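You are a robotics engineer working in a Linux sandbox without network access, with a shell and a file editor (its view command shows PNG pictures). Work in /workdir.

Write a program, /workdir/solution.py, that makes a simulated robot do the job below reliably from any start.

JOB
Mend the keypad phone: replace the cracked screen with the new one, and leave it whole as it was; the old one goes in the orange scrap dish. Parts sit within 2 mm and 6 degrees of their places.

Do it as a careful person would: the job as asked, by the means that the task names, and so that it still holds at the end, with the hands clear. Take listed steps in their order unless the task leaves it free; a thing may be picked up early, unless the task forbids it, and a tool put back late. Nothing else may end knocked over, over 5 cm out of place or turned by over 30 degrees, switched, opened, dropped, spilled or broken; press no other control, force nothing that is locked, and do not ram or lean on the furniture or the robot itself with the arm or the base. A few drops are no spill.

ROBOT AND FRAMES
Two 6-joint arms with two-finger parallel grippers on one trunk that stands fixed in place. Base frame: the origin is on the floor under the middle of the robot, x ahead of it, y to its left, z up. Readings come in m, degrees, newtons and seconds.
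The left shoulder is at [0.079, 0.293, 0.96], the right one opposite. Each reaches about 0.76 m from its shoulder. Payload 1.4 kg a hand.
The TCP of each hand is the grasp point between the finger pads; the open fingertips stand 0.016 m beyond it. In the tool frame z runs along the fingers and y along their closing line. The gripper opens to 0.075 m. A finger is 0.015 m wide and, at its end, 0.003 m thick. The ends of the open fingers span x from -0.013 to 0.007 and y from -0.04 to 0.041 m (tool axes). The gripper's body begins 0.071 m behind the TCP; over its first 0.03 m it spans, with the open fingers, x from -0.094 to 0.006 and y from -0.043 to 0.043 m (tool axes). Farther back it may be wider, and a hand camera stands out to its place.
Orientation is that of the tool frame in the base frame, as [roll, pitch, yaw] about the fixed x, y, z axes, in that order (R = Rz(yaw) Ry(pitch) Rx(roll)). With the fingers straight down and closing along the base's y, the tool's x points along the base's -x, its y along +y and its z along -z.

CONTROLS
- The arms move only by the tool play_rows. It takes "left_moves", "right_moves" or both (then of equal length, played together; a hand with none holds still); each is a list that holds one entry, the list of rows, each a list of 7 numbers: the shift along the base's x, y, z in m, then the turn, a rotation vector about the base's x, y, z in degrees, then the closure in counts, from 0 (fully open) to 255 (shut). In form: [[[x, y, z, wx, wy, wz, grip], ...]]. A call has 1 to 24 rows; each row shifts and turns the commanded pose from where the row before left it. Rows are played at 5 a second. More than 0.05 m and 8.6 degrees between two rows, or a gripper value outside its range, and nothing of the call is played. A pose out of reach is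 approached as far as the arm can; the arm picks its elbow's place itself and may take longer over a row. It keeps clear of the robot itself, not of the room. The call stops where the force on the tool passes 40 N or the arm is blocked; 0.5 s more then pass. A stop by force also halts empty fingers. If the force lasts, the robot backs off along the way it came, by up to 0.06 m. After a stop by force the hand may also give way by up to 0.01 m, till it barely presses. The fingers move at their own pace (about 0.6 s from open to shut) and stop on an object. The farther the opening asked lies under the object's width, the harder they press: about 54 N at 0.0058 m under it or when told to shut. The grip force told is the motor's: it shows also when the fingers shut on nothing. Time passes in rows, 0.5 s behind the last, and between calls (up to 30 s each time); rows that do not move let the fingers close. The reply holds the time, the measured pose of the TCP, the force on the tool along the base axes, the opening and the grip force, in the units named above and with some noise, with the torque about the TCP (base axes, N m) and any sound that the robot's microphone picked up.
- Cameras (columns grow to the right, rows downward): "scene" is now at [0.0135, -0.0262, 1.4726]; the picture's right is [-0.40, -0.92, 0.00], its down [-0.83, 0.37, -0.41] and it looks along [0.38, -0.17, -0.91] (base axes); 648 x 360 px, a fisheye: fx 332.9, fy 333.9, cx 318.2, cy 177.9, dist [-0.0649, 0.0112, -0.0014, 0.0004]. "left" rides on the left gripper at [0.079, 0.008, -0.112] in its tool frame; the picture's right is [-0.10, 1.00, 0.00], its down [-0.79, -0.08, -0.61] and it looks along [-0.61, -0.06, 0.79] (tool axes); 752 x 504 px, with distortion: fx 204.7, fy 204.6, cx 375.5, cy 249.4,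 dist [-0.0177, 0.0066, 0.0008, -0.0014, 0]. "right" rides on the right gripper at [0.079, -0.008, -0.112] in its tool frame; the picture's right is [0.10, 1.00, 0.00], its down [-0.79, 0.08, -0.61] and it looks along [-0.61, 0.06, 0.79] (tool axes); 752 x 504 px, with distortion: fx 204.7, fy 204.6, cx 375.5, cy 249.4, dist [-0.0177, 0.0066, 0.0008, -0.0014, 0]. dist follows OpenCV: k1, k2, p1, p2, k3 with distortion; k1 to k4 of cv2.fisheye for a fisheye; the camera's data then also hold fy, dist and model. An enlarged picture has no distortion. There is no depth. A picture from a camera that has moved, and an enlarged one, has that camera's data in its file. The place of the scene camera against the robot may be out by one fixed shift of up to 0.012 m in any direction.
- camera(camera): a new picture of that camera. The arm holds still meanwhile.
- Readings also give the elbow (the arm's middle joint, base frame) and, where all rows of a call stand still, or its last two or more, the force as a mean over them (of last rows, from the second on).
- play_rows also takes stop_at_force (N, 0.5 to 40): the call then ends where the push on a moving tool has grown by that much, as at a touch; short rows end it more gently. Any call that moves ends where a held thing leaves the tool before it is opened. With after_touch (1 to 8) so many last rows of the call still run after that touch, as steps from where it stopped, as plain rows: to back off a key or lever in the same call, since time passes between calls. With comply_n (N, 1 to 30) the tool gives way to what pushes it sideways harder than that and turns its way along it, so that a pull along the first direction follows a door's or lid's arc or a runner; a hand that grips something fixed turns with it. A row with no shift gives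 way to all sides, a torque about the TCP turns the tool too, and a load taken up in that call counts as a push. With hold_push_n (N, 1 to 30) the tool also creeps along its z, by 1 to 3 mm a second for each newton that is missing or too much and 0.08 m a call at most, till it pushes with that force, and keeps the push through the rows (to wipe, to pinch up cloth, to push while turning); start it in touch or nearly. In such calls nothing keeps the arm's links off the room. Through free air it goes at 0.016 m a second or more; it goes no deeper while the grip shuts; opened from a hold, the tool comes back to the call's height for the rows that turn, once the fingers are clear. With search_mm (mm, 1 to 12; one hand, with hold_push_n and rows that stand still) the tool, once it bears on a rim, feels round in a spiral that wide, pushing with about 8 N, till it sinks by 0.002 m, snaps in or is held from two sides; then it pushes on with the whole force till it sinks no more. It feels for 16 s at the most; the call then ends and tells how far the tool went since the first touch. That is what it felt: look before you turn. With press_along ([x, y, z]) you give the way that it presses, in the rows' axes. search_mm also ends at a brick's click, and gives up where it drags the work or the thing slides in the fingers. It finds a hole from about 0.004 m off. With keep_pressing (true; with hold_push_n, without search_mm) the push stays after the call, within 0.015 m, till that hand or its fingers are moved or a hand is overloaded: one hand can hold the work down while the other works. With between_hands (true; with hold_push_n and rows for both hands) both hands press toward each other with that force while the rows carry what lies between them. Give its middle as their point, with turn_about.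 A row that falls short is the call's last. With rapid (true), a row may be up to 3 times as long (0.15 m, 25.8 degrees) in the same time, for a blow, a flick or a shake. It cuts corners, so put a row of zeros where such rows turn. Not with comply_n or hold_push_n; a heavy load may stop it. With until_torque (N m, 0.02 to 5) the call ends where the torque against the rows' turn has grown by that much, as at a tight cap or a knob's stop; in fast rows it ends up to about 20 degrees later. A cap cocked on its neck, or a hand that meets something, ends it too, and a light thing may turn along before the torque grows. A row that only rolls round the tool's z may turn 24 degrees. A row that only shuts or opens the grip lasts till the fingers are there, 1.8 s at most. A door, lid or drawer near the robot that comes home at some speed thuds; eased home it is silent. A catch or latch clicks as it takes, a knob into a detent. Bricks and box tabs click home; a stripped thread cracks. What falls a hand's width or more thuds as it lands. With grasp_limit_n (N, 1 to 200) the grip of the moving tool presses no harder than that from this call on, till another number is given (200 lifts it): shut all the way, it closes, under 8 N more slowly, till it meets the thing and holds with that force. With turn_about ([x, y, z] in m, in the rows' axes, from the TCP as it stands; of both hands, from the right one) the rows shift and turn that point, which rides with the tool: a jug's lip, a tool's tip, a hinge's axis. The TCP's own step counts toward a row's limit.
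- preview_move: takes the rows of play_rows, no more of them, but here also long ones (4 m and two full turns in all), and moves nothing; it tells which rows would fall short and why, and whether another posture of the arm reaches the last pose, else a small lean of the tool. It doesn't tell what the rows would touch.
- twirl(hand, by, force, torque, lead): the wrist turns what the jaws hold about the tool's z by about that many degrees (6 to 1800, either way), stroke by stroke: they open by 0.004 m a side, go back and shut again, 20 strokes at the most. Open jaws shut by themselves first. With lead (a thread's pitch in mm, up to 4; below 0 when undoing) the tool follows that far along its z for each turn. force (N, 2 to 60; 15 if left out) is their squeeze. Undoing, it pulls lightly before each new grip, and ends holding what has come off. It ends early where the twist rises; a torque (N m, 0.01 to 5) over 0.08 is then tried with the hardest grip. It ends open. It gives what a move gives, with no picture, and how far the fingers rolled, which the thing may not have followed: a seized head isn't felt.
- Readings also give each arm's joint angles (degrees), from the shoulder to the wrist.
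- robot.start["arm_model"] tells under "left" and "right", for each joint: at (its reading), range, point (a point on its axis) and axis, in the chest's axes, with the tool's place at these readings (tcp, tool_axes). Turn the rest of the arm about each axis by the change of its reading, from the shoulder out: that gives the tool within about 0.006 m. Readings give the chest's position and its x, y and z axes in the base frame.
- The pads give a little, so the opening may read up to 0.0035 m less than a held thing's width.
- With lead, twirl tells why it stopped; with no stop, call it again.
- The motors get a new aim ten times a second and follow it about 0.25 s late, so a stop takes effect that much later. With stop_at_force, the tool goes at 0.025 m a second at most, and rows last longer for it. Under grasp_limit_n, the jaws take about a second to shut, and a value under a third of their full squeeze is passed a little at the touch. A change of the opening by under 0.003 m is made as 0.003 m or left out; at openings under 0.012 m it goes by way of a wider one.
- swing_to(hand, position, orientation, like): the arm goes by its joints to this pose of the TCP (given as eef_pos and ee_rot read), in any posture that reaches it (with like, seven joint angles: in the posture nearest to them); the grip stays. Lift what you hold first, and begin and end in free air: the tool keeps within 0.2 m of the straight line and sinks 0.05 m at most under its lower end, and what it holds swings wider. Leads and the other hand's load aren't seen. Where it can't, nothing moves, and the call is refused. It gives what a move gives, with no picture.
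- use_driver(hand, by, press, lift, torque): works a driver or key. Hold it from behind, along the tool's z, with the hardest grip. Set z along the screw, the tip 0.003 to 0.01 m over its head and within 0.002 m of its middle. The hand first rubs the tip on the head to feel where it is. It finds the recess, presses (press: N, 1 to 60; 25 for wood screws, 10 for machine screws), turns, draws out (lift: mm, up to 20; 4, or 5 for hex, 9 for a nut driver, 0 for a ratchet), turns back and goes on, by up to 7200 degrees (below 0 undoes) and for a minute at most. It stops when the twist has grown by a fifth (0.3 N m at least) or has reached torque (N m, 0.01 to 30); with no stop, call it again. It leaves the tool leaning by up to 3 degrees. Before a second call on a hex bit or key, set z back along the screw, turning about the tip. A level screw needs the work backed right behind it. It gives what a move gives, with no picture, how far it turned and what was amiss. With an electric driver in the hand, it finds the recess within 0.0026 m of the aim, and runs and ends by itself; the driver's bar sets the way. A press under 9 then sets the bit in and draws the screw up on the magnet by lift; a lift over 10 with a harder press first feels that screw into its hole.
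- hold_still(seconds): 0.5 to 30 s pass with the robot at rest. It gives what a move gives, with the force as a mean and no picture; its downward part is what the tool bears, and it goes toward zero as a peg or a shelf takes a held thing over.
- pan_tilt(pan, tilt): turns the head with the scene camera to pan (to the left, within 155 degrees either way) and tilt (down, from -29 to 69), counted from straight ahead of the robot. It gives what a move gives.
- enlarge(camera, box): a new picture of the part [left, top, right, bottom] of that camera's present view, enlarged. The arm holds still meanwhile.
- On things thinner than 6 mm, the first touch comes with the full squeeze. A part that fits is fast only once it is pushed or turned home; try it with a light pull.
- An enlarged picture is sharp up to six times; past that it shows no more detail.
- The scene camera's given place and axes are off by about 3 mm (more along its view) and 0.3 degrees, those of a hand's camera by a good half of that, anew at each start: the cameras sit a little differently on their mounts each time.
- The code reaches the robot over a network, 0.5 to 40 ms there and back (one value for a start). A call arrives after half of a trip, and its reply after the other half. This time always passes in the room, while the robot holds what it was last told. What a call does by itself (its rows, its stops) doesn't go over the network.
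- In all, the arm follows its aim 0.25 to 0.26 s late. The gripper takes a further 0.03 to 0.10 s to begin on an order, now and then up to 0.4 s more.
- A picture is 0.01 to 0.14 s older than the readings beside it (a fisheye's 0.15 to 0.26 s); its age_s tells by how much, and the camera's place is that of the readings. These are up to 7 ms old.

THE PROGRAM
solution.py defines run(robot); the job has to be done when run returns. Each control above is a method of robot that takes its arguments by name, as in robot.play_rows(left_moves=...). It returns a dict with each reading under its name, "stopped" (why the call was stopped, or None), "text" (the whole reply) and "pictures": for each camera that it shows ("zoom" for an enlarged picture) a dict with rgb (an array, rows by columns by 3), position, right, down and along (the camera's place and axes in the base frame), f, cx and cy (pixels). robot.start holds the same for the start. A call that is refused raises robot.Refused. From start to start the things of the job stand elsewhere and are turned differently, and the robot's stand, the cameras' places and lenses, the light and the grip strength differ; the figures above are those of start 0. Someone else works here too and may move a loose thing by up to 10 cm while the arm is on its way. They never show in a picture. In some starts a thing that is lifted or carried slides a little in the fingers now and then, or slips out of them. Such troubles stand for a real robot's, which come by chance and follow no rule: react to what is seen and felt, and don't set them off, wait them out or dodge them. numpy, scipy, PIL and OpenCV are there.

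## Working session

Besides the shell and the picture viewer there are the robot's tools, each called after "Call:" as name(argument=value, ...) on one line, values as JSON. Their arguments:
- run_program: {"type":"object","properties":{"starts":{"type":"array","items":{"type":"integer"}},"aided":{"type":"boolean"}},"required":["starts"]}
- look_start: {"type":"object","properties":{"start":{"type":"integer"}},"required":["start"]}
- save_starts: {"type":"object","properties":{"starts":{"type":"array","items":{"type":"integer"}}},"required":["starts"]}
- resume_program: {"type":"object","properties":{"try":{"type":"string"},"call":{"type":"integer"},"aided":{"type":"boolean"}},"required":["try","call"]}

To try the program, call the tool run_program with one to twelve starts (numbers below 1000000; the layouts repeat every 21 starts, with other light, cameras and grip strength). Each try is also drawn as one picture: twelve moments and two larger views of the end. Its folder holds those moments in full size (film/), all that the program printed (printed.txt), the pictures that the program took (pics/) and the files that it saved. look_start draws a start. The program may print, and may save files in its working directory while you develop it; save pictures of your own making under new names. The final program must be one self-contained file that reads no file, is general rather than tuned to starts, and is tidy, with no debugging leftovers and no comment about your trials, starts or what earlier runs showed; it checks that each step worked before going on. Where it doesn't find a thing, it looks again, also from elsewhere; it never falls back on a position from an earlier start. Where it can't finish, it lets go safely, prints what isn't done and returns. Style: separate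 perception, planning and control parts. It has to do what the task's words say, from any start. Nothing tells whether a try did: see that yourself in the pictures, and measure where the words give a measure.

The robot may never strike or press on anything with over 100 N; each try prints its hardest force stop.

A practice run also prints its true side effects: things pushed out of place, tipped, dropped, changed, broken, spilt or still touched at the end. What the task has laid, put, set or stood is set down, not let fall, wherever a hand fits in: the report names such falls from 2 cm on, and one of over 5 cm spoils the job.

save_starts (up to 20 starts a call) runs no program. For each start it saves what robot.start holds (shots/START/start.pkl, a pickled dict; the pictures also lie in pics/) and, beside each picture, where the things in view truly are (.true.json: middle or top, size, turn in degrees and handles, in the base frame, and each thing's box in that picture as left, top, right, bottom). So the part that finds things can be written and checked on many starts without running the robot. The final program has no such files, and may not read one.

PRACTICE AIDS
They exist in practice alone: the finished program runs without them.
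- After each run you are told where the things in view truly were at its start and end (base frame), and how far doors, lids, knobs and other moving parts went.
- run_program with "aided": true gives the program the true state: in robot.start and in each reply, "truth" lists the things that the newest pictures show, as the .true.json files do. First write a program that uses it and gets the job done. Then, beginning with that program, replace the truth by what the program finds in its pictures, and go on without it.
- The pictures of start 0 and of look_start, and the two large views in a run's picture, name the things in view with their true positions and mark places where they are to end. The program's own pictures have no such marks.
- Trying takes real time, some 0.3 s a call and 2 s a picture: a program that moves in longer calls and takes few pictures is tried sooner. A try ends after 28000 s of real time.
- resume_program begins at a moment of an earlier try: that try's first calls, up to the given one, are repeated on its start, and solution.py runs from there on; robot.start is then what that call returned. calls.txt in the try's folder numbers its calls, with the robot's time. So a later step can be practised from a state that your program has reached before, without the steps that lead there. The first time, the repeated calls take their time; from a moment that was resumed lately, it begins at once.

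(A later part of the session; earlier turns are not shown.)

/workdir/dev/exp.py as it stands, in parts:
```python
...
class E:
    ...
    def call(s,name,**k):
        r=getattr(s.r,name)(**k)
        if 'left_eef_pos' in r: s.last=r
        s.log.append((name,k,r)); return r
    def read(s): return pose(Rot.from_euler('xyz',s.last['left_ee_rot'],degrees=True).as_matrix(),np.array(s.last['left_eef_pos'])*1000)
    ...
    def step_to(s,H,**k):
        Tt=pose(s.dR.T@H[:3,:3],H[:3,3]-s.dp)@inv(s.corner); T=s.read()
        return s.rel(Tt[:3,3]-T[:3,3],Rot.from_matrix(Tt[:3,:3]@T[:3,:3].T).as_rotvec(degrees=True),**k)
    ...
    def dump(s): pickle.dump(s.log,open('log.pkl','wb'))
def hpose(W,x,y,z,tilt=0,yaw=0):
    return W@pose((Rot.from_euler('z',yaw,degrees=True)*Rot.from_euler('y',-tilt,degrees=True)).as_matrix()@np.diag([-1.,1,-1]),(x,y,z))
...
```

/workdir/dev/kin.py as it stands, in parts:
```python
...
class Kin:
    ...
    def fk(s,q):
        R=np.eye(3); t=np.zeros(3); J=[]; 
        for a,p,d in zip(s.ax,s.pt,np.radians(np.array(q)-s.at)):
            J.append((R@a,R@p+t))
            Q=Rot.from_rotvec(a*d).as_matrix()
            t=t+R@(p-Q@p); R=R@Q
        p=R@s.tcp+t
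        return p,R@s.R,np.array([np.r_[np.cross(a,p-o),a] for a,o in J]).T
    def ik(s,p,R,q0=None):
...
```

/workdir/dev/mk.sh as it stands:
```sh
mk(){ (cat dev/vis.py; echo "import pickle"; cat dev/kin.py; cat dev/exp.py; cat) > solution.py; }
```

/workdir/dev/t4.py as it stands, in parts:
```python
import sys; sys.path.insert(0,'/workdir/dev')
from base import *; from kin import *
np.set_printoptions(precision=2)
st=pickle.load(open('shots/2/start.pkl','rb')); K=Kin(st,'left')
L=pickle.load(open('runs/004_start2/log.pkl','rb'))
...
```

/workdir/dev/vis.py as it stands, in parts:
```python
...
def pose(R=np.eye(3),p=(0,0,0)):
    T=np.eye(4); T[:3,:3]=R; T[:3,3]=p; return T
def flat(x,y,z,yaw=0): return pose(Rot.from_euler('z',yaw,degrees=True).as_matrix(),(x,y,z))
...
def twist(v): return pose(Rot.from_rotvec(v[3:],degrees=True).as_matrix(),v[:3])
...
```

Call:
run_program(starts=[2])

```text
start 2: the program ran to its end; ended at 196 s after 183 calls; force stops 0; side effects: none; picture: runs/009_start2/film.png
truly, at the start (base frame, m): new screen middle [0.446, 0.132, 0.766], turned -86.0 degrees; keypad middle [0.388, 0.0, 0.786], turned -90.0 degrees; front cover middle [0.415, 0.0, 0.784], turned -90.0 degrees; cracked screen middle [0.442, 0.0, 0.783], turned -90.0 degrees; orange scrap dish top [0.334, -0.184, 0.754], turned -124.0 degrees; screen rest middle [0.386, 0.162, 0.757], turned -86.0 degrees; scrap dish middle [0.334, -0.184, 0.76], turned -124.0 degrees; kitchen scale tare button middle [0.534, 0.065, 0.769], slid to -0.0 (shut 0.0, open 0.002); kitchen scale middle [0.62, 0.12, 0.759], turned -90.0 degrees
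truly, at the end (base frame, m): new screen middle [0.446, 0.132, 0.766], turned -86.0 degrees; keypad middle [0.388, 0.0, 0.786], turned -90.0 degrees; screen frame middle [0.415, 0.0, 0.783], turned -90.0 degrees; front cover middle [0.415, 0.0, 0.784], turned -90.0 degrees; cracked screen middle [0.442, 0.0, 0.783], turned -90.0 degrees; orange scrap dish top [0.334, -0.184, 0.754], turned -124.0 degrees; kitchen scale tare button middle [0.534, 0.065, 0.769], slid to -0.0 (shut 0.0, open 0.002); screen rest middle [0.386, 0.162, 0.757], turned -86.0 degrees; scrap dish middle [0.334, -0.184, 0.76], turned -124.0 degrees; kitchen scale middle [0.62, 0.12, 0.759], turned -90.0 degrees; glue cap middle [0.704, -0.175, 0.763], turned -122.0 degrees; glue tube middle [0.753, -0.198, 0.763], turned -123.0 degrees; precision screwdriver middle [0.641, -0.317, 0.758], turned -57.0 degrees; scrap parts tub middle [0.81, 0.025, 0.77], turned -90.0 degrees; silicone work mat middle [0.678, -0.302, 0.751], turned -90.0 degrees; good parts tub middle [0.81, 0.15, 0.77], turned -90.0 degrees
truly, parts that move: kitchen scale tare button slides from 0 (shut) to 2 (open) mm: -0 at the start, -0 to -0 on the way, -0 at the end; tweezer leg turns from 0 (shut) to 3 (open) degrees: -0 at the start, -0 to -0 on the way, -0 at the end
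 [-7.45  2.66 63.85] dp [-0.77 12.52 -5.12] dR [0.91 3.64 3.67]
  locate q 0.93 n 329 hand [-1.3  -3.78 67.75] dp [-0.15 13.77 -5.45] dR [0.66 3.86 3.94]
  locate q 0.89 n 337 hand [-7.04  0.6  58.85] dp [-1.57 11.5  -5.33] dR [0.93 3.62 3.53]
  locate q 0.91 n 333 hand [ 0.91 -1.76 71.58] dp [-1.5  11.58 -5.3 ] dR [0.87 3.63 3.52]
  locate q 0.97 n 332 hand [-8.34  8.32 62.5 ] dp [-0.94 12.27 -5.21] dR [0.82 3.59 3.84]
  locate q 0.97 n 339 hand [-5.04  8.82 65.37] dp [-1.63 11.27 -4.92] dR [0.76 3.58 3.58]
  locate q 0.94 n 327 hand [-2.21  3.7  68.27] dp [ 0.35 13.53 -4.82] dR [0.79 3.53 3.79]
  locate q 0.93 n 339 hand [ 1.29  1.17 72.12] dp [-1.22 11.6  -4.66] dR [0.66 3.62 3.5 ]
  locate q 0.93 n 334 hand [-1.99  6.89 59.67] dp [-1.   10.95 -4.22] dR [0.67 3.42 3.62]
  locate q 0.93 n 334 hand [ 1.47  0.16 67.36] dp [ 0.09 13.8  -5.12] dR [0.91 3.59 3.87]
  locate q 0.90 n 338 hand [-3.91 -0.68 60.69] dp [-0.62 13.24 -5.2 ] dR [0.8  3.67 3.86]
  locate q 0.88 n 339 hand [-6.29  2.05 56.77] dp [-1.36 11.48 -4.73] dR [0.95 3.5  3.56]
  locate q 0.90 n 339 hand [-0.4  -0.5  62.84] dp [-1.51 11.42 -5.55] dR [0.84 3.66 3.56]
  locate q 0.88 n 326 hand [ 0.41 -1.34 65.98] dp [ 0.32 13.27 -5.11] dR [0.83 3.67 3.83]
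  locate q 0.97 n 328 hand [-10.69   6.17  62.01] dp [-0.01 13.18 -4.58] dR [0.84 3.51 3.82]
  locate q 0.95 n 330 hand [-10.3    5.25  60.6 ] dp [ 0.16 13.55 -5.09] dR [0.87 3.56 3.92]
  locate q 0.91 n 340 hand [ 0.59 -3.61 68.12] dp [-1.95 11.81 -6.08] dR [0.83 3.79 3.53]
  locate q 0.91 n 324 hand [ 1.53 -0.03 72.27] dp [-0.91 11.92 -5.21] dR [0.79 3.69 3.6 ]
  locate q 0.91 n 328 hand [ 1.8  -3.95 73.28] dp [ 0.07 13.49 -5.21] dR [0.86 3.67 3.76]
  locate q 0.92 n 336 hand [-5.91  1.48 60.38] dp [-1.04 11.91 -4.5 ] dR [0.96 3.5  3.64]
  locate q 0.89 n 338 hand [-0.17 -1.   63.74] dp [-0.44 12.95 -5.35] dR [0.73 3.64 3.82]
  locate q 0.92 n 342 hand [-0.35  4.14 62.32] dp [-1.72 11.53 -5.28] dR [0.77 3.7  3.66]
  locate q 0.92 n 330 hand [ 0.37  1.06 65.63] dp [ 0.12 13.61 -5.66] dR [0.87 3.64 3.74]
  locate q 0.87 n 332 hand [ 0.44 -6.38 69.66] dp [ 0.19 13.72 -5.83] dR [0.95 3.6  3.76]
  locate q 0.91 n 336 hand [-0.88 -7.12 72.29] dp [-1.08 12.47 -5.49] dR [0.96 3.7  3.65]
  locate q 0.89 n 331 hand [-1.12 -6.67 68.76] dp [-1.37 11.63 -5.12] dR [0.91 3.69 3.58]
  locate q 0.89 n 338 hand [-3.43  1.09 57.17] dp [-1.79 11.39 -5.01] dR [0.8  3.69 3.54]
  locate q 0.97 n 335 hand [-6.07  6.64 61.41] dp [-1.83 11.43 -5.08] dR [0.8  3.64 3.59]
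```

```bash
cd /workdir; python3 -c "import matplotlib; print(matplotlib.__version__)"; cat > dev/t5.py <<'EOF'
import sys; sys.path.insert(0,'/workdir/dev')
from vis import *; from kin import *
D=pickle.load(open('runs/009_start2/id.pkl','rb')); st=pickle.load(open('shots/2/start.pkl','rb')); K=Kin(st,'left')
def plot(ax,xs,ys,cs,xr,yr,title):
    im=np.full((330,500,3),255,np.uint8)
    f=lambda x,y:(int((x-xr[0])/(xr[1]-xr[0])*500),int(330-(y-yr[0])/(yr[1]-yr[0])*330))
    for t in np.arange(np.ceil(yr[0]*5)/5,yr[1],.2): cv2.line(im,f(xr[0],t),f(xr[1],t),(220,220,220)); cv2.putText(im,'%.1f'%t,f(xr[0],t),0,.35,(0,0,0))
    for t in np.arange(np.ceil(xr[0]),xr[1],.5): cv2.line(im,f(t,yr[0]),f(t,yr[1]),(220,220,220)); cv2.putText(im,'%.1f'%t,f(t,yr[0]+.02),0,.35,(0,0,0))
    for x,y,c in zip(xs,ys,cs): cv2.circle(im,f(x,y),3,c,-1)
    cv2.putText(im,title,(60,15),0,.5,(0,0,0)); ax.append(im)
col={1:(0,0,255),4:(0,160,0),10:(255,0,0)}
A=[]
for j in range(6):
    plot(A,[d['qc'][j]-d['q0'][j] for d in D],[d['qc'][j]-d['q'][j] for d in D],[col[d['n']] for d in D],(-2.5,2.5),(-1,1),f'j{j+1}: lag vs demand')
DH=[d for d in D if d['H'] is not None]
qt=np.array([K.ik((d['H']@pose(p=(-3.7,-1,-16.2)))[:3,3]/1000,d['H'][:3,:3],d['q'])[0]-d['q'] for d in DH]); print(qt.mean(0),qt.std(0))
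for j in range(6):
    plot(A,[d['q'][j]-d['q0'][j] for d in DH],qt[:,j]-qt[:,j].mean(),[col[d['n']] for d in DH],(-2.5,2.5),(-.5,.5),f'j{j+1}: true-read vs move')
cv2.imwrite('/tmp/a.png',np.vstack([np.hstack(A[i:i+3]) for i in (0,3,6,9)]))
EOF
python3 dev/t5.py
```

```text
[-1.79  1.91 -2.33  4.03 -1.31  2.21] [0.14 0.07 0.14 0.12 0.09 0.06]Traceback (most recent call last):
  File "<string>", line 1, in <module>
    import matplotlib; print(matplotlib.__version__)
    ^^^^^^^^^^^^^^^^^
ModuleNotFoundError: No module named 'matplotlib'
```

View /tmp/a.png

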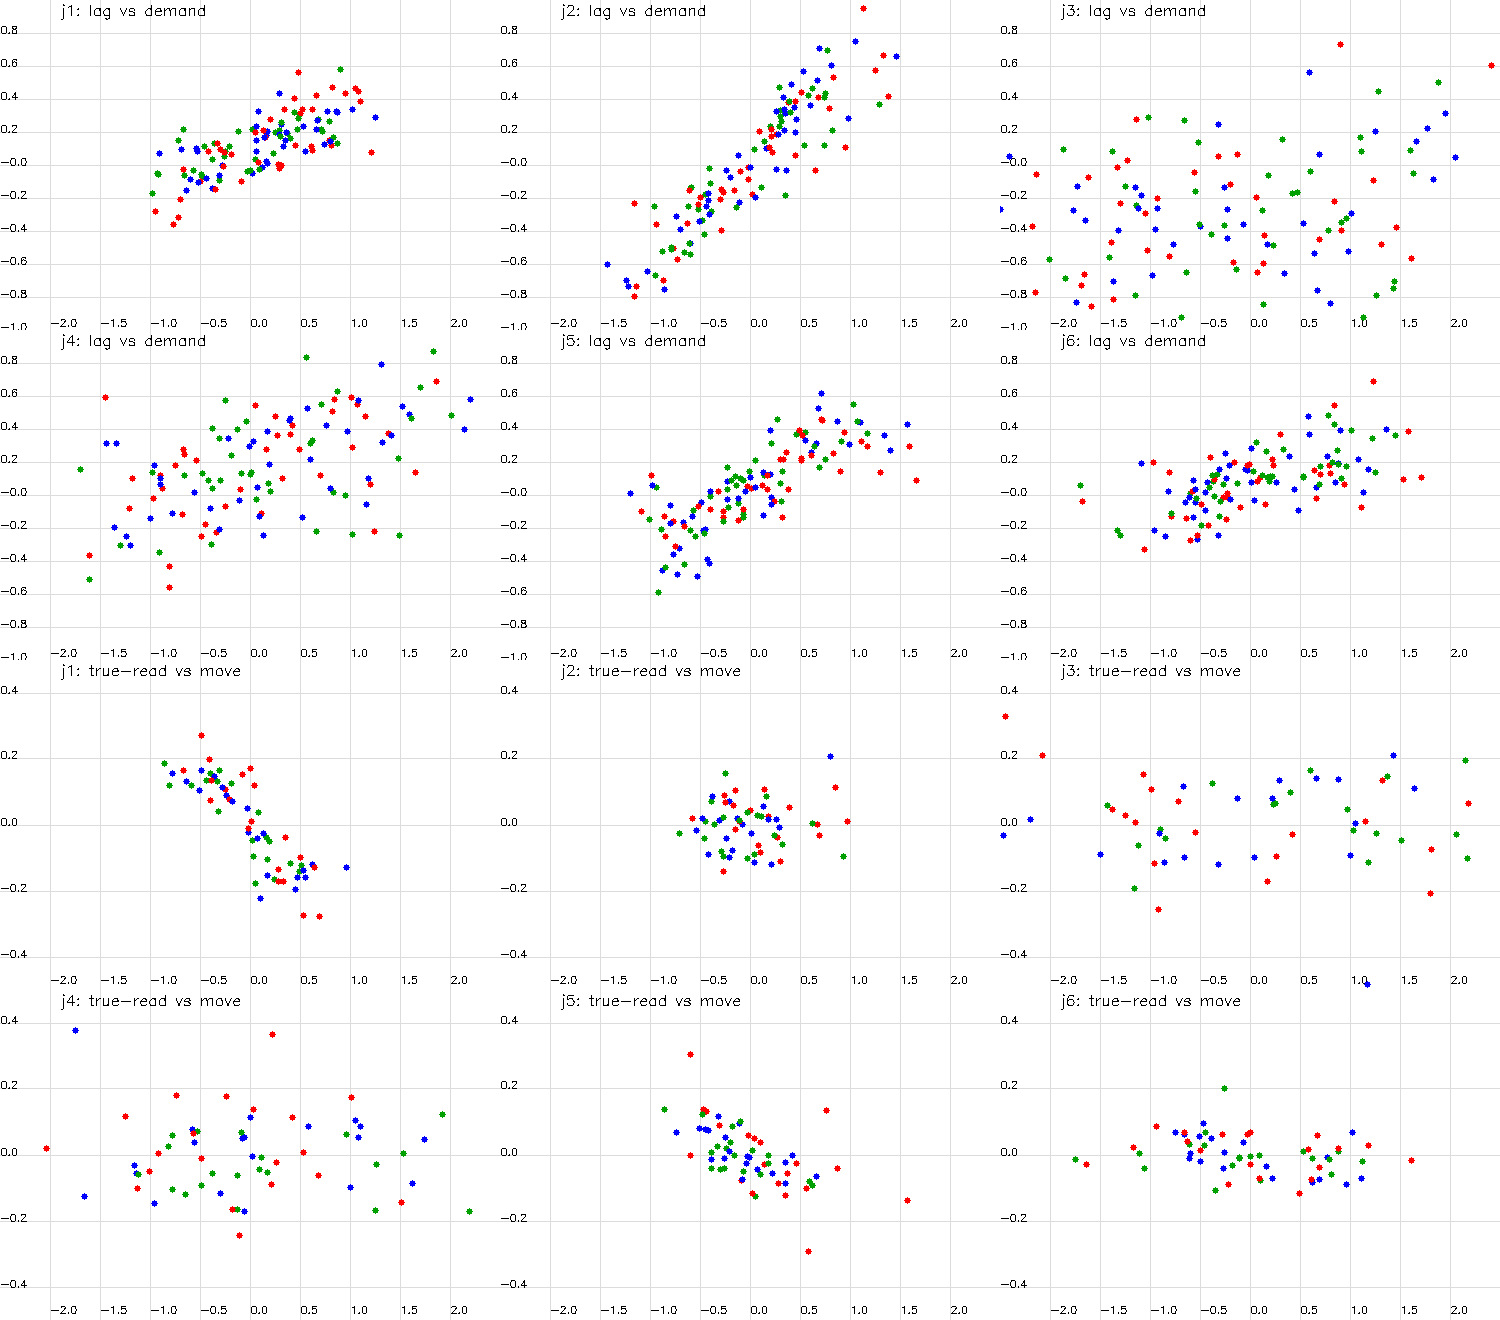

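```bash
cd /workdir; cat > dev/t6.py <<'EOF'
import sys; sys.path.insert(0,'/workdir/dev')
from vis import *; from kin import *
D=pickle.load(open('runs/009_start2/id.pkl','rb')); st=pickle.load(open('shots/2/start.pkl','rb')); K=Kin(st,'left')
qc=np.array([d['qc'] for d in D]); q=np.array([d['q'] for d in D]); qc0=np.array([d['qc0'] for d in D]); q0=np.array([d['q0'] for d in D])
lag=qc-q; print('q',q.mean(0),'lag mean',lag.mean(0),'sd',lag.std(0)); print(np.corrcoef(lag.T))
def reg(name,X,Y):
    X=np.c_[X,np.ones(len(X))]; B=np.linalg.lstsq(X,Y,rcond=None)[0]; print(name,'res',(Y-X@B).std(0)); print(B.T); return Y-X@B
r=reg('dcmd, prevlag',np.c_[qc-qc0,qc0-q0],lag)
r=reg('dcmd, prevlag,qc',np.c_[qc-qc0,qc0-q0,qc-qc.mean(0)],lag); print(np.corrcoef(r.T))
J=K.fk(q.mean(0))[2]*np.pi/180; J[:3]*=1000; J[3:]*=180/np.pi; print(J)
print('cart lag sd',(lag@J.T).std(0),'res',(r@J.T).std(0))
for i in range(30): print(D[i]['n'],'dc',qc[i]-qc0[i],'lag',lag[i],'cart',(J@lag[i]),D[i]['F'])
EOF
python3 dev/t6.py
```

```text
q [41.35 45.16 73.35 48.55 98.71 36.38] lag mean [ 0.13  0.   -0.31  0.18  0.06  0.09] sd [0.18 0.39 0.39 0.31 0.25 0.18]
[[ 1.   -0.04  0.1  -0.12  0.29  0.27]
 [-0.04  1.   -0.43  0.42  0.09  0.23]
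 [ 0.1  -0.43  1.   -0.74  0.02 -0.19]
 [-0.12  0.42 -0.74  1.    0.03  0.17]
 [ 0.29  0.09  0.02  0.03  1.    0.17]
 [ 0.27  0.23 -0.19  0.17  0.17  1.  ]]
dcmd, prevlag res [0.12 0.14 0.33 0.24 0.15 0.14]
[[ 0.24 -0.    0.01  0.01 -0.01 -0.02  0.37 -0.01 -0.02  0.   -0.01 -0.02  0.07]
 [ 0.    0.52 -0.01  0.03 -0.03  0.    0.17  0.39 -0.28 -0.15 -0.13 -0.09 -0.07]
 [ 0.09 -0.06  0.08 -0.06  0.03 -0.01  0.04 -0.01  0.53  0.18  0.14  0.1  -0.2 ]
 [-0.11  0.08  0.01  0.16  0.    0.01 -0.06  0.04 -0.16  0.   -0.06  0.03  0.14]
 [ 0.    0.02  0.02  0.    0.3   0.    0.09 -0.02 -0.04 -0.01  0.39 -0.1   0.02]
 [-0.    0.02  0.01  0.    0.01  0.15 -0.    0.01 -0.01 -0.02  0.02  0.23  0.07]]
dcmd, prevlag,qc res [0.11 0.14 0.32 0.23 0.15 0.14]
[[ 0.3  -0.    0.02 -0.01 -0.01 -0.01  0.41 -0.01 -0.01 -0.02 -0.03 -0.04 -0.11 -0.01 -0.02  0.03 -0.01 -0.    0.08]
 [ 0.    0.5  -0.03  0.02 -0.05  0.01  0.17  0.37 -0.31 -0.17 -0.17 -0.06  0.    0.02  0.04  0.02  0.03 -0.   -0.07]
 [ 0.08 -0.02  0.12 -0.06  0.11  0.01 -0.01  0.05  0.59  0.21  0.27  0.07  0.01 -0.06 -0.08 -0.01 -0.11 -0.03 -0.18]
 [-0.1  -0.01 -0.    0.17 -0.   -0.   -0.05 -0.06 -0.22 -0.02 -0.07  0.03 -0.    0.12  0.02 -0.03  0.01  0.03  0.12]
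 [ 0.05  0.    0.03  0.02  0.23 -0.01  0.2  -0.04 -0.02  0.02  0.28 -0.13 -0.08  0.01 -0.02 -0.02  0.1   0.01  0.01]
 [ 0.05  0.01 -0.01  0.01 -0.02  0.14  0.07 -0.   -0.02 -0.03 -0.04  0.19 -0.09  0.    0.03  0.    0.04  0.03  0.07]]
[[ 1.    0.12 -0.08  0.1   0.53  0.55]
 [ 0.12  1.   -0.62  0.48  0.15  0.28]
 [-0.08 -0.62  1.   -0.82 -0.15 -0.16]
 [ 0.1   0.48 -0.82  1.    0.16  0.2 ]
 [ 0.53  0.15 -0.15  0.16  1.    0.34]
 [ 0.55  0.28 -0.16  0.2   0.34  1.  ]]
[[-5.44 -1.6  -4.04 -3.2   1.94 -0.06]
 [-6.16  1.41  3.56  2.82  2.2  -0.77]
 [-0.   -7.87 -4.6  -0.34 -0.01  0.01]
 [ 0.    0.66  0.66  0.66  0.73 -0.27]
 [ 0.    0.75  0.75  0.75 -0.64  0.03]
 [-1.    0.   -0.   -0.    0.22  0.96]]
cart lag sd [1.43 1.52 2.82 0.35 0.35 0.22] res [0.91 0.9  1.13 0.15 0.16 0.12]
1 dc [ 0.19 -0.46 -1.29 -1.16  0.63  0.83] lag [ 0.34 -0.15  0.02 -0.37  0.14  0.13] cart [-0.24 -3.01  1.18 -0.26 -0.46 -0.18] [-6.8, 4.9, -0.9]
4 dc [-0.04  0.92  1.41  2.2   0.01 -1.82] lag [ 0.21  0.69 -0.75  0.87  0.12  0.05] cart [-1.77 -0.28 -2.32  0.61  0.54 -0.13] [0.6, -1.4, 0.5]
10 dc [ 0.35 -1.39  0.52 -1.82  0.09  1.08] lag [ 0.08 -0.39 -0.45  0.18 -0.01  0.01] cart [ 1.38 -2.19  5.07 -0.45 -0.48 -0.07] [3.5, -2.7, 0.1]
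1 dc [-0.78  0.78 -1.96 -0.12 -0.39  0.21] lag [-0.21  0.38 -1.26  0.54 -0.09  0.22] cart [ 3.71 -1.48  2.62 -0.35 -0.19  0.4 ] [-1.7, 0.9, -1.8]
4 dc [ 0.44 -0.08  2.71  2.06  0.03  0.01] lag [ 0.07  0.33 -0.7   0.41  0.09  0.11] cart [ 0.79 -1.2   0.48  0.06 -0.03  0.06] [2.6, -3.2, 0.4]
10 dc [ 0.1   0.01 -2.41 -0.62 -0.32 -0.68] lag [ 0.2   0.33 -0.92  0.34  0.08  0.09] cart [ 1.14 -2.97  1.49 -0.13 -0.23 -0.1 ] [-0.1, -0.4, 0.2]
1 dc [-0.28  1.    2.24 -0.87  0.09  0.02] lag [-0.1   0.66 -0.48  0.21  0.03  0.1 ] cart [ 0.82  0.4  -3.04  0.25  0.27  0.21] [2.2, -2.7, 2.1]
4 dc [ 0.15 -1.1  -1.52  1.28 -0.69  0.6 ] lag [ 0.03 -0.18 -0.57  0.22 -0.42  0.17] cart [ 0.88 -2.92  3.95 -0.7  -0.12  0.04] [4.2, -3.7, 0.1]
10 dc [-0.71  0.99  1.11 -1.56  1.3  -1.13] lag [ 0.09  0.6  -0.35  0.31  0.45 -0.21] cart [-0.16  1.05 -3.22  0.76  0.13 -0.2 ] [0.2, 0.5, 1.4]
1 dc [ 0.35 -1.36 -0.94  1.34 -1.29 -0.01] lag [ 0.4  -0.5  -0.24  0.13 -0.25 -0.02] cart [-1.35 -4.19  5.01 -0.58 -0.29 -0.47] [6.2, -6.6, -2.0]
4 dc [ 0.1   0.1  -1.01 -0.52  0.14  1.24] lag [ 0.31 -0.02 -0.13 -0.3  -0.05  0.34] cart [-0.28 -3.59  0.88 -0.42 -0.29  0.01] [0.6, -2.6, -0.2]
10 dc [-0.29  1.49  0.77 -1.14  0.66  0.51] lag [-0.05  0.66 -0.54  0.31  0.26  0.07] cart [ 0.92  0.74 -2.82  0.46  0.16  0.18] [0.4, -0.6, 0.9]
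1 dc [ 0.34  0.02  0.38  0.77 -0.02  0.14] lag [ 0.    0.41 -0.59  0.55 -0.04  0.11] cart [-0.1  -0.16 -0.67  0.18  0.3   0.1 ] [-1.2, 1.5, 0.1]
4 dc [ 0.71 -0.99  0.72  0.17 -0.18 -0.42] lag [ 0.21 -0.13 -0.85  0.55  0.03 -0.13] cart [ 0.79 -2.8   4.76 -0.23 -0.35 -0.33] [0.6, 0.7, -0.8]
10 dc [-0.75  0.55 -0.13  1.04 -0.83 -0.11] lag [ 0.1   0.49 -0.67  0.49 -0.07  0.25] cart [-0.33 -1.26 -0.94  0.09  0.28  0.13] [-1.7, 1.4, -0.4]
1 dc [ 0.72  0.47 -1.95 -0.16  1.73  0.46] lag [0.12 0.11 0.18 0.1  0.09 0.13] cart [-1.69  0.45 -1.69  0.29  0.24  0.02] [6.9, -4.9, 0.0]
4 dc [-1.09  0.01  2.45 -0.1  -1.   -1.45] lag [-0.17 -0.14 -0.02  0.12 -0.59 -0.21] cart [-0.3  -0.01  1.13 -0.4   0.35 -0.17] [1.3, -1.2, 0.4]
10 dc [ 0.91 -0.1  -1.74 -0.68 -0.07  1.4 ] lag [ 0.12 -0.03 -0.27  0.02 -0.16  0.15] cart [ 0.11 -2.21  1.52 -0.35 -0.11 -0.01] [2.7, -1.8, 0.1]
1 dc [-1.07 -0.38  0.97 -1.22  0.55 -1.83] lag [-0.28 -0.17 -0.45 -0.08  0.04 -0.04] cart [ 3.97 -0.22  3.47 -0.43 -0.55  0.26] [3.3, -4.8, -0.3]
4 dc [ 1.   -0.44  0.88  0.09  0.24  0.1 ] lag [ 0.2  -0.25 -0.17  0.13  0.46  0.32] cart [ 0.44 -1.07  2.74  0.06 -0.5   0.2 ] [7.7, -7.7, -0.8]
10 dc [-0.58 -0.16  0.1   1.19 -1.16  0.35] lag [-0.14 -0.21 -0.36  0.32 -0.33  0.04] cart [ 0.93 -0.55  3.23 -0.42  0.02  0.11] [-1.2, 0.0, -0.4]
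1 dc [ 0.76 -0.41 -2.36 -0.66  0.65  0.62] lag [ 0.11 -0.36 -0.27 -0.23 -0.14 -0.02] cart [ 1.53 -3.11  4.15 -0.66 -0.56 -0.17] [-7.1, 7.1, -1.8]
4 dc [-0.11  0.67  0.46  0.3   0.46  0.14] lag [-0.03  0.27 -0.07 -0.03  0.14  0.12] cart [ 0.37  0.48 -1.78  0.19  0.04  0.18] [-1.9, 2.1, -0.4]
10 dc [ 0.21 -0.38  0.74  0.43  0.06 -0.96] lag [ 0.01  0.06 -0.76  0.46  0.12 -0.25] cart [ 1.72 -0.89  2.9  -0.   -0.27 -0.22] [2.0, -1.2, 0.5]
1 dc [-0.77  1.08 -1.43  0.55 -0.87  1.37] lag [-0.36  0.95 -1.23  0.59 -0.31 -0.07] cart [ 2.93  0.19 -2.01 -0.01  0.43  0.22] [-2.3, 1.2, 0.1]
4 dc [-0.56 -1.09  0.1  -0.41 -0.28 -0.25] lag [-0.05 -0.25 -0.24  0.07 -0.21  0.12] cart [ 1.05 -1.26  3.11 -0.47 -0.18  0.13] [1.2, -2.7, 0.7]
10 dc [ 1.31 -0.48  2.2  -1.42  0.21 -0.55] lag [ 0.29 -0.31  0.31 -0.2   0.11  0.08] cart [-1.5  -1.47  1.07 -0.07 -0.21 -0.19] [1.6, -0.8, 0.4]
1 dc [-0.64  1.7  -0.25  0.6  -0.22  0.87] lag [-0.15  0.41 -0.2   0.37 -0.15  0.06] cart [-0.54  1.43 -2.45  0.25  0.54  0.18] [3.8, -2.5, 1.2]
4 dc [ 0.55 -0.93 -1.21  1.65  0.09 -1.36] lag [ 0.16 -0.27 -0.56  0.48 -0.12 -0.24] cart [ 0.07 -2.09  4.56 -0.25 -0.2  -0.42] [6.5, -5.6, -1.7]
10 dc [-0.    0.6   0.91 -0.09  1.22  1.13] lag [ 0.18  0.41 -0.66  0.45  0.44  0.19] cart [ 0.44 -0.79 -0.34  0.4  -0.13  0.1 ] [-1.6, 1.2, -0.6]
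```

```bash
cd /workdir; source dev/mk.sh; mk <<'EOF'
def run(robot):
    x=E(robot); W=flat(415,0,750); K=Kin(robot.start,'left')
    x.dp=np.array([0.2,12.8,-3.6]); x.dR=twist([0,0,0,1.2,3.7,4.0])[:3,:3]
    robot.play_rows(right_moves=[[[0,-0.03,0,0,0,0,0]]*6])
    x.step_to(hpose(W,0,0,70,12),hold=3)
    def series(tag,f,n=16):
        P=[x.read()[:3,3]]; F=[]
        for i in range(n):
            x.call('play_rows',left_moves=[[[v/1000 for v in r[:3]]+list(r[3:])+[0]*(7-len(r)) for r in f(i)]]); P.append(x.read()[:3,3]); F.append(x.last['left_force'])
        P=np.array(P); print(tag,'step sd',np.diff(P,axis=0).std(0),'pos sd',P.std(0),'F sd',np.std(F,0),'net',P[-1]-P[0]); print(np.round(P-P[0],1).T)
    series('zero',lambda i:[[0,0,0]])
    for a in (0.01,0.05,0.2,0.5):
        series(f'+-{a}',lambda i:[[0,0,a*(-1)**i]])
    series('5x0.05',lambda i:[[0,0,.05*(-1)**i]]*5)
    series('0.5 then zeros',lambda i:[[0,0,.5*(-1)**i]]+[[0,0,0]]*4)
    series('rot 0.05',lambda i:[[0,0,0,0,0,0.05*(-1)**i]])
    series('grip',lambda i:[[0,0,0,0,0,0,60*(i%2)]])
    series('down .3',lambda i:[[0,0,-.3]],30)
    series('y .3',lambda i:[[0,.3,0]],30)
    series('x .3',lambda i:[[.3,0,0]],30)
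    series('there and back 10',lambda i:[[0,0,5],[0,0,5],[0,0,-5],[0,0,-5]])
    series('there and back 10 slow',lambda i:[[0,0,5],[0,0,5],[0,0,-5],[0,0,-3],[0,0,-1],[0,0,-.5],[0,0,-.25],[0,0,-.15],[0,0,-.07],[0,0,-.03]])
    x.dump()
EOF
```

```text
(no output)
```

Call:
run_program(starts=[2])

```text
start 2: the program ran to its end; ended at 267 s after 268 calls; force stops 0; side effects: none; picture: runs/010_start2/film.png
truly, at the start (base frame, m): new screen middle [0.446, 0.132, 0.766], turned -86.0 degrees; keypad middle [0.388, 0.0, 0.786], turned -90.0 degrees; front cover middle [0.415, 0.0, 0.784], turned -90.0 degrees; cracked screen middle [0.442, 0.0, 0.783], turned -90.0 degrees; orange scrap dish top [0.334, -0.184, 0.754], turned -124.0 degrees; screen rest middle [0.386, 0.162, 0.757], turned -86.0 degrees; scrap dish middle [0.334, -0.184, 0.76], turned -124.0 degrees; kitchen scale tare button middle [0.534, 0.065, 0.769], slid to -0.0 (shut 0.0, open 0.002); kitchen scale middle [0.62, 0.12, 0.759], turned -90.0 degrees
truly, at the end (base frame, m): new screen middle [0.446, 0.132, 0.766], turned -86.0 degrees; keypad middle [0.388, 0.0, 0.786], turned -90.0 degrees; front cover middle [0.415, 0.0, 0.784], turned -90.0 degrees; cracked screen middle [0.442, 0.0, 0.783], turned -90.0 degrees; orange scrap dish top [0.334, -0.184, 0.754], turned -124.0 degrees; kitchen scale tare button middle [0.534, 0.065, 0.769], slid to -0.0 (shut 0.0, open 0.002); screen rest middle [0.386, 0.162, 0.757], turned -86.0 degrees; scrap dish middle [0.334, -0.184, 0.76], turned -124.0 degrees; kitchen scale middle [0.62, 0.12, 0.759], turned -90.0 degrees; glue cap middle [0.704, -0.175, 0.763], turned -122.0 degrees; scrap parts tub middle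 [0.81, 0.025, 0.77], turned -90.0 degrees; glue tube middle [0.753, -0.198, 0.763], turned -123.0 degrees; precision screwdriver middle [0.641, -0.317, 0.758], turned -57.0 degrees; silicone work mat middle [0.678, -0.302, 0.751], turned -90.0 degrees; good parts tub middle [0.81, 0.15, 0.77], turned -90.0 degrees; tweezers middle [0.635, -0.381, 0.757], turned 22.0 degrees
truly, parts that move: kitchen scale tare button slides from 0 (shut) to 2 (open) mm: -0 at the start, -0 to -0 on the way, -0 at the end; tweezer leg turns from 0 (shut) to 3 (open) degrees: -0 at the start, -0 to -0 on the way, -0 at the end
0.2  0.2  0.2  0.2  0.2]]
down .3 step sd [0.34 0.42 0.38] pos sd [0.41 0.48 1.98] F sd [2.05 1.76 0.53] net [ 0.8  0.4 -6. ]
[[ 0.   0.2  0.2  1.   0.3  0.5  0.4  0.4 -0.6 -0.5 -0.5 -0.2 -0.4 -0.4 -0.2  0.1  0.1 -0.1  0.2  0.1  0.2  0.2 -0.5 -0.4  0.1  0.3  0.6  0.6  0.6  0.6  0.8]
 [ 0.   0.2  0.2  1.6  0.7  0.6  0.6  0.7  1.   1.3  1.3  1.7  1.4  1.4  0.9  1.   1.4  1.   1.3  1.3  1.3  1.3  0.5  0.6 -0.1  0.4  0.5  0.5  0.5  0.5  0.4]
 [ 0.   0.   0.  -0.7 -0.3 -0.3 -0.5 -0.5 -1.9 -2.6 -2.7 -3.  -2.8 -2.8 -2.8 -3.3 -4.  -3.7 -4.4 -4.3 -4.3 -4.3 -5.  -4.9 -4.8 -5.2 -5.6 -5.6 -5.6 -5.7 -6. ]]
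y .3 step sd [0.41 0.45 0.6 ] pos sd [0.74 2.94 2.51] F sd [1.85 1.49 0.46] net [-1.4  9.3 -8. ]
[[ 0.   0.   0.   0.6  0.4 -0.4 -1.5 -1.6 -1.6 -1.4 -1.4 -1.2 -1.2 -1.6 -2.  -1.8 -1.8 -1.1 -1.3 -1.3 -1.5 -1.5 -1.5 -2.4 -2.2 -2.3 -1.4 -1.4 -1.  -1.3 -1.4]
 [ 0.   0.  -0.3  0.3  0.2  1.   2.   2.   2.   2.7  2.7  3.   3.   4.7  4.6  4.6  4.6  5.6  5.5  5.5  6.2  6.2  6.2  6.7  7.2  7.7  8.4  8.2  8.7  9.3  9.3]
 [ 0.   0.  -0.4 -0.8 -0.7 -1.4 -3.3 -3.4 -3.4 -3.4 -3.4 -3.4 -3.4 -5.4 -6.3 -6.  -6.  -6.  -5.9 -6.  -6.  -6.1 -6.1 -7.4 -7.6 -7.4 -7.3 -7.  -6.7 -8.  -8. ]]
x .3 step sd [0.44 0.59 0.45] pos sd [3.22 0.67 2.33] F sd [1.54 1.61 0.55] net [10.4 -1.   6.1]
[[ 0.   0.3  0.2  0.3  0.3  0.4  0.5  1.6  2.2  2.3  3.2  3.6  3.6  3.6  4.5  4.5  4.9  5.8  6.   6.   6.8  6.8  6.8  7.2  8.   8.1  7.7  9.2  9.1 10.1 10.4]
 [ 0.   0.5  0.3  0.4  0.4  0.4  0.5  0.2 -0.6 -0.5 -1.  -0.6 -0.6 -0.6 -1.3 -1.3 -0.9 -1.6 -1.5 -1.5 -0.6 -0.6 -0.5 -1.2 -0.3 -0.2 -1.6 -0.1 -0.2 -1.4 -1. ]
 [ 0.  -0.2  0.   0.1  0.1  0.1  0.4  1.4  2.5  2.5  3.1  3.3  3.3  3.3  4.6  4.6  4.6  5.9  6.   6.   6.   5.6  5.8  5.6  5.7  5.6  5.4  5.9  5.8  6.4  6.1]]
there and back 10 step sd [0.93 0.86 1.33] pos sd [0.65 0.71 0.99] F sd [1.28 1.35 0.54] net [-1.   1.2 -1.8]
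[[ 0.  -0.3  1.1  1.1  0.6  0.4  1.2  0.1  1.2  1.3 -0.6  0.6  0.3  0.5 -0.2  0.5 -1. ]
 [ 0.  -0.4  0.3  0.9  0.5  0.2 -0.3 -0.2  0.9  1.1  2.3  0.3  0.6  0.3 -0.8  0.6  1.2]
 [ 0.   1.1  1.7  0.8 -0.2  0.5  2.4  0.   1.4  0.3 -1.4  0.2 -0.2  0.2  0.4  0.7 -1.8]]
there and back 10 slow step sd [0.62 0.44 0.91] pos sd [0.44 0.37 0.89] F sd [0.87 0.87 0.44] net [ 0.7 -0.3  4.1]
[[ 0.   0.7  0.3  0.4  0.7  0.6  0.2  0.7  0.6  1.8  0.7  1.1 -0.1  0.3  0.4  0.   0.7]
 [ 0.   0.3  0.4  0.   0.3 -0.1  0.6  0.  -0.1  0.5  0.5  0.2  0.6  1.   1.1  0.5 -0.3]
 [ 0.   1.5  1.4  1.   1.2  2.2  0.9  1.5  1.9  3.2  1.7  2.   1.4  1.2  1.7  2.2  4.1]]
```

```bash
cd /workdir; cat runs/010_start2/printed.txt | cut -c1-400 | head -36
```

```text
zero step sd [0.03 0.04 0.02] pos sd [0.06 0.1  0.05] F sd [0.46 0.58 0.44] net [ 0.2 -0.3  0.1]
[[ 0.   0.   0.   0.   0.   0.   0.1  0.1  0.1  0.1  0.1  0.1  0.1  0.1  0.1  0.1  0.2]
 [ 0.   0.   0.   0.  -0.1 -0.1 -0.1 -0.1 -0.1 -0.2 -0.2 -0.2 -0.2 -0.2 -0.3 -0.3 -0.3]
 [ 0.   0.   0.   0.   0.   0.   0.1  0.1  0.1  0.1  0.1  0.1  0.1  0.1  0.1  0.1  0.1]]
+-0.01 step sd [0.02 0.03 0.  ] pos sd [0.04 0.08 0.  ] F sd [0.46 0.41 0.43] net [ 0.1 -0.2  0. ]
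[[ 0.   0.   0.   0.   0.   0.   0.   0.   0.   0.   0.   0.   0.   0.1  0.1  0.1  0.1]
 [ 0.   0.   0.   0.  -0.1 -0.1 -0.1 -0.1 -0.1 -0.1 -0.2 -0.2 -0.2 -0.2 -0.2 -0.2 -0.2]
 [ 0.   0.   0.   0.   0.   0.   0.   0.   0.   0.   0.   0.   0.   0.   0.   0.   0. ]]
+-0.05 step sd [0.11 0.17 0.18] pos sd [0.15 0.21 0.25] F sd [0.93 1.17 0.33] net [ 0.2 -0.2 -0.4]
[[ 0.   0.  -0.1 -0.1 -0.1 -0.1 -0.1  0.2  0.2  0.4  0.2  0.2  0.2  0.2  0.2  0.2  0.2]
 [ 0.   0.   0.1  0.1  0.1  0.1  0.1  0.4  0.3  0.5  0.   0.  -0.2 -0.2 -0.2 -0.2 -0.2]
 [ 0.   0.   0.1  0.1  0.1  0.1  0.1  0.4  0.2 -0.3 -0.1 -0.1 -0.4 -0.4 -0.4 -0.4 -0.4]]
+-0.2 step sd [0.2  0.18 0.23] pos sd [0.36 0.24 0.4 ] F sd [1.3  1.41 0.62] net [ 0.7 -0.4  0.4]
[[ 0.   0.1  0.1  0.   0.   0.   0.2  0.1  0.1 -0.2  0.2  0.2  0.7  0.8  1.   0.9  0.7]
 [ 0.   0.   0.  -0.1 -0.1 -0.1  0.3  0.5  0.5  0.2  0.1  0.1 -0.2 -0.3 -0.1 -0.1 -0.4]
 [ 0.  -0.1 -0.1  0.  -0.1  0.1 -0.3 -0.6 -0.6 -0.6 -0.4 -0.3  0.3  0.5  0.7  0.5  0.4]]
+-0.5 step sd [0.21 0.24 0.21] pos sd [0.37 0.21 0.35] F sd [0.98 1.16 0.54] net [-1.2  0.6 -1.5]
[[ 0.  -0.5 -0.5 -0.8 -0.7 -0.7 -0.7 -1.  -0.9 -0.6 -0.9 -1.2 -1.3 -1.3 -1.4 -1.4 -1.2]
 [ 0.   0.4  0.4 -0.1  0.   0.   0.  -0.3  0.   0.3  0.   0.1  0.1  0.1  0.2  0.2  0.6]
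 [ 0.  -0.5 -0.6 -0.6 -0.8 -0.7 -0.7 -0.5 -0.9 -0.7 -1.1 -1.  -1.1 -1.1 -1.3 -1.2 -1.5]]
5x0.05 step sd [0.43 0.48 0.3 ] pos sd [0.39 0.32 0.28] F sd [2.74 2.72 0.59] net [1.  0.5 0.4]
[[ 0.   0.1 -0.1  0.4  0.9  0.1 -0.1 -0.1 -0.1 -0.1  0.   0.   0.4  1.   0.1  0.6  1. ]
 [ 0.   0.3 -0.2 -0.2  0.2  0.1  0.   0.   0.   0.   0.  -0.1  0.2  1.  -0.3 -0.4  0.5]
 [ 0.  -0.2  0.   0.7  0.7  0.4  0.1  0.1  0.   0.   0.   0.   0.   0.5  0.2  0.7  0.4]]
0.5 then zeros step sd [0.23 0.17 0.24] pos sd [0.4  0.2  0.49] F sd [1.02 0.88 0.59] net [-1.3 -0.4 -0.7]
[[ 0.  -0.4 -0.7 -0.7 -0.7 -0.7 -1.4 -1.3 -1.4 -1.5 -1.3 -1.3 -1.1 -0.9 -1.1 -1.1 -1.3]
 [ 0.  -0.4 -0.7 -0.7 -0.7 -0.6 -0.3 -0.2 -0.3 -0.4 -0.3 -0.3 -0.1 -0.3 -0.3 -0.3 -0.4]
 [ 0.   0.3  0.2  0.2  0.2  0.2 -0.5 -0.6 -1.  -1.  -1.  -1.  -0.9 -0.5 -0.7 -0.7 -0.7]]
rot 0.05 step sd [0.29 0.25 0.18] pos sd [0.27 0.26 0.26] F sd [1.71 1.5  0.5 ] net [ 0.7 -0.4  0.7]
[[ 0.   0.   0.   0.   0.   0.1  0.2  0.2  0.2  0.2  0.3  0.3  0.3 -0.4 -0.2  0.7  0.7]
 [ 0.   0.   0.   0.   0.   0.   0.   0.   0.   0.1  0.1  0.   0.  -0.9 -0.5 -0.4 -0.4]
 [ 0.   0.  -0.1 -0.1 -0.1 -0.1  0.   0.   0.  -0.1 -0.1 -0.1 -0.1  0.5  0.3  0.6  0.7]]
grip step sd [0.24 0.29 0.11] pos sd [0.14 0.18 0.11] F sd [0.82 0.82 0.52] net [-0.1 -0.3  0.2]
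[[ 0.   0.   0.2 -0.3  0.2  0.2  0.   0.1 -0.1  0.1  0.2  0.   0.1 -0.1  0.1  0.2 -0.1]
 [ 0.   0.  -0.1 -0.3  0.4  0.1 -0.2  0.  -0.3 -0.1  0.1 -0.2  0.  -0.3 -0.1  0.1 -0.3]
 [ 0.   0.   0.   0.4  0.3  0.3  0.3  0.3  0.2  0.3  0.3  0.2  0.2  0.2  0.2  0.2  0.2]]
```

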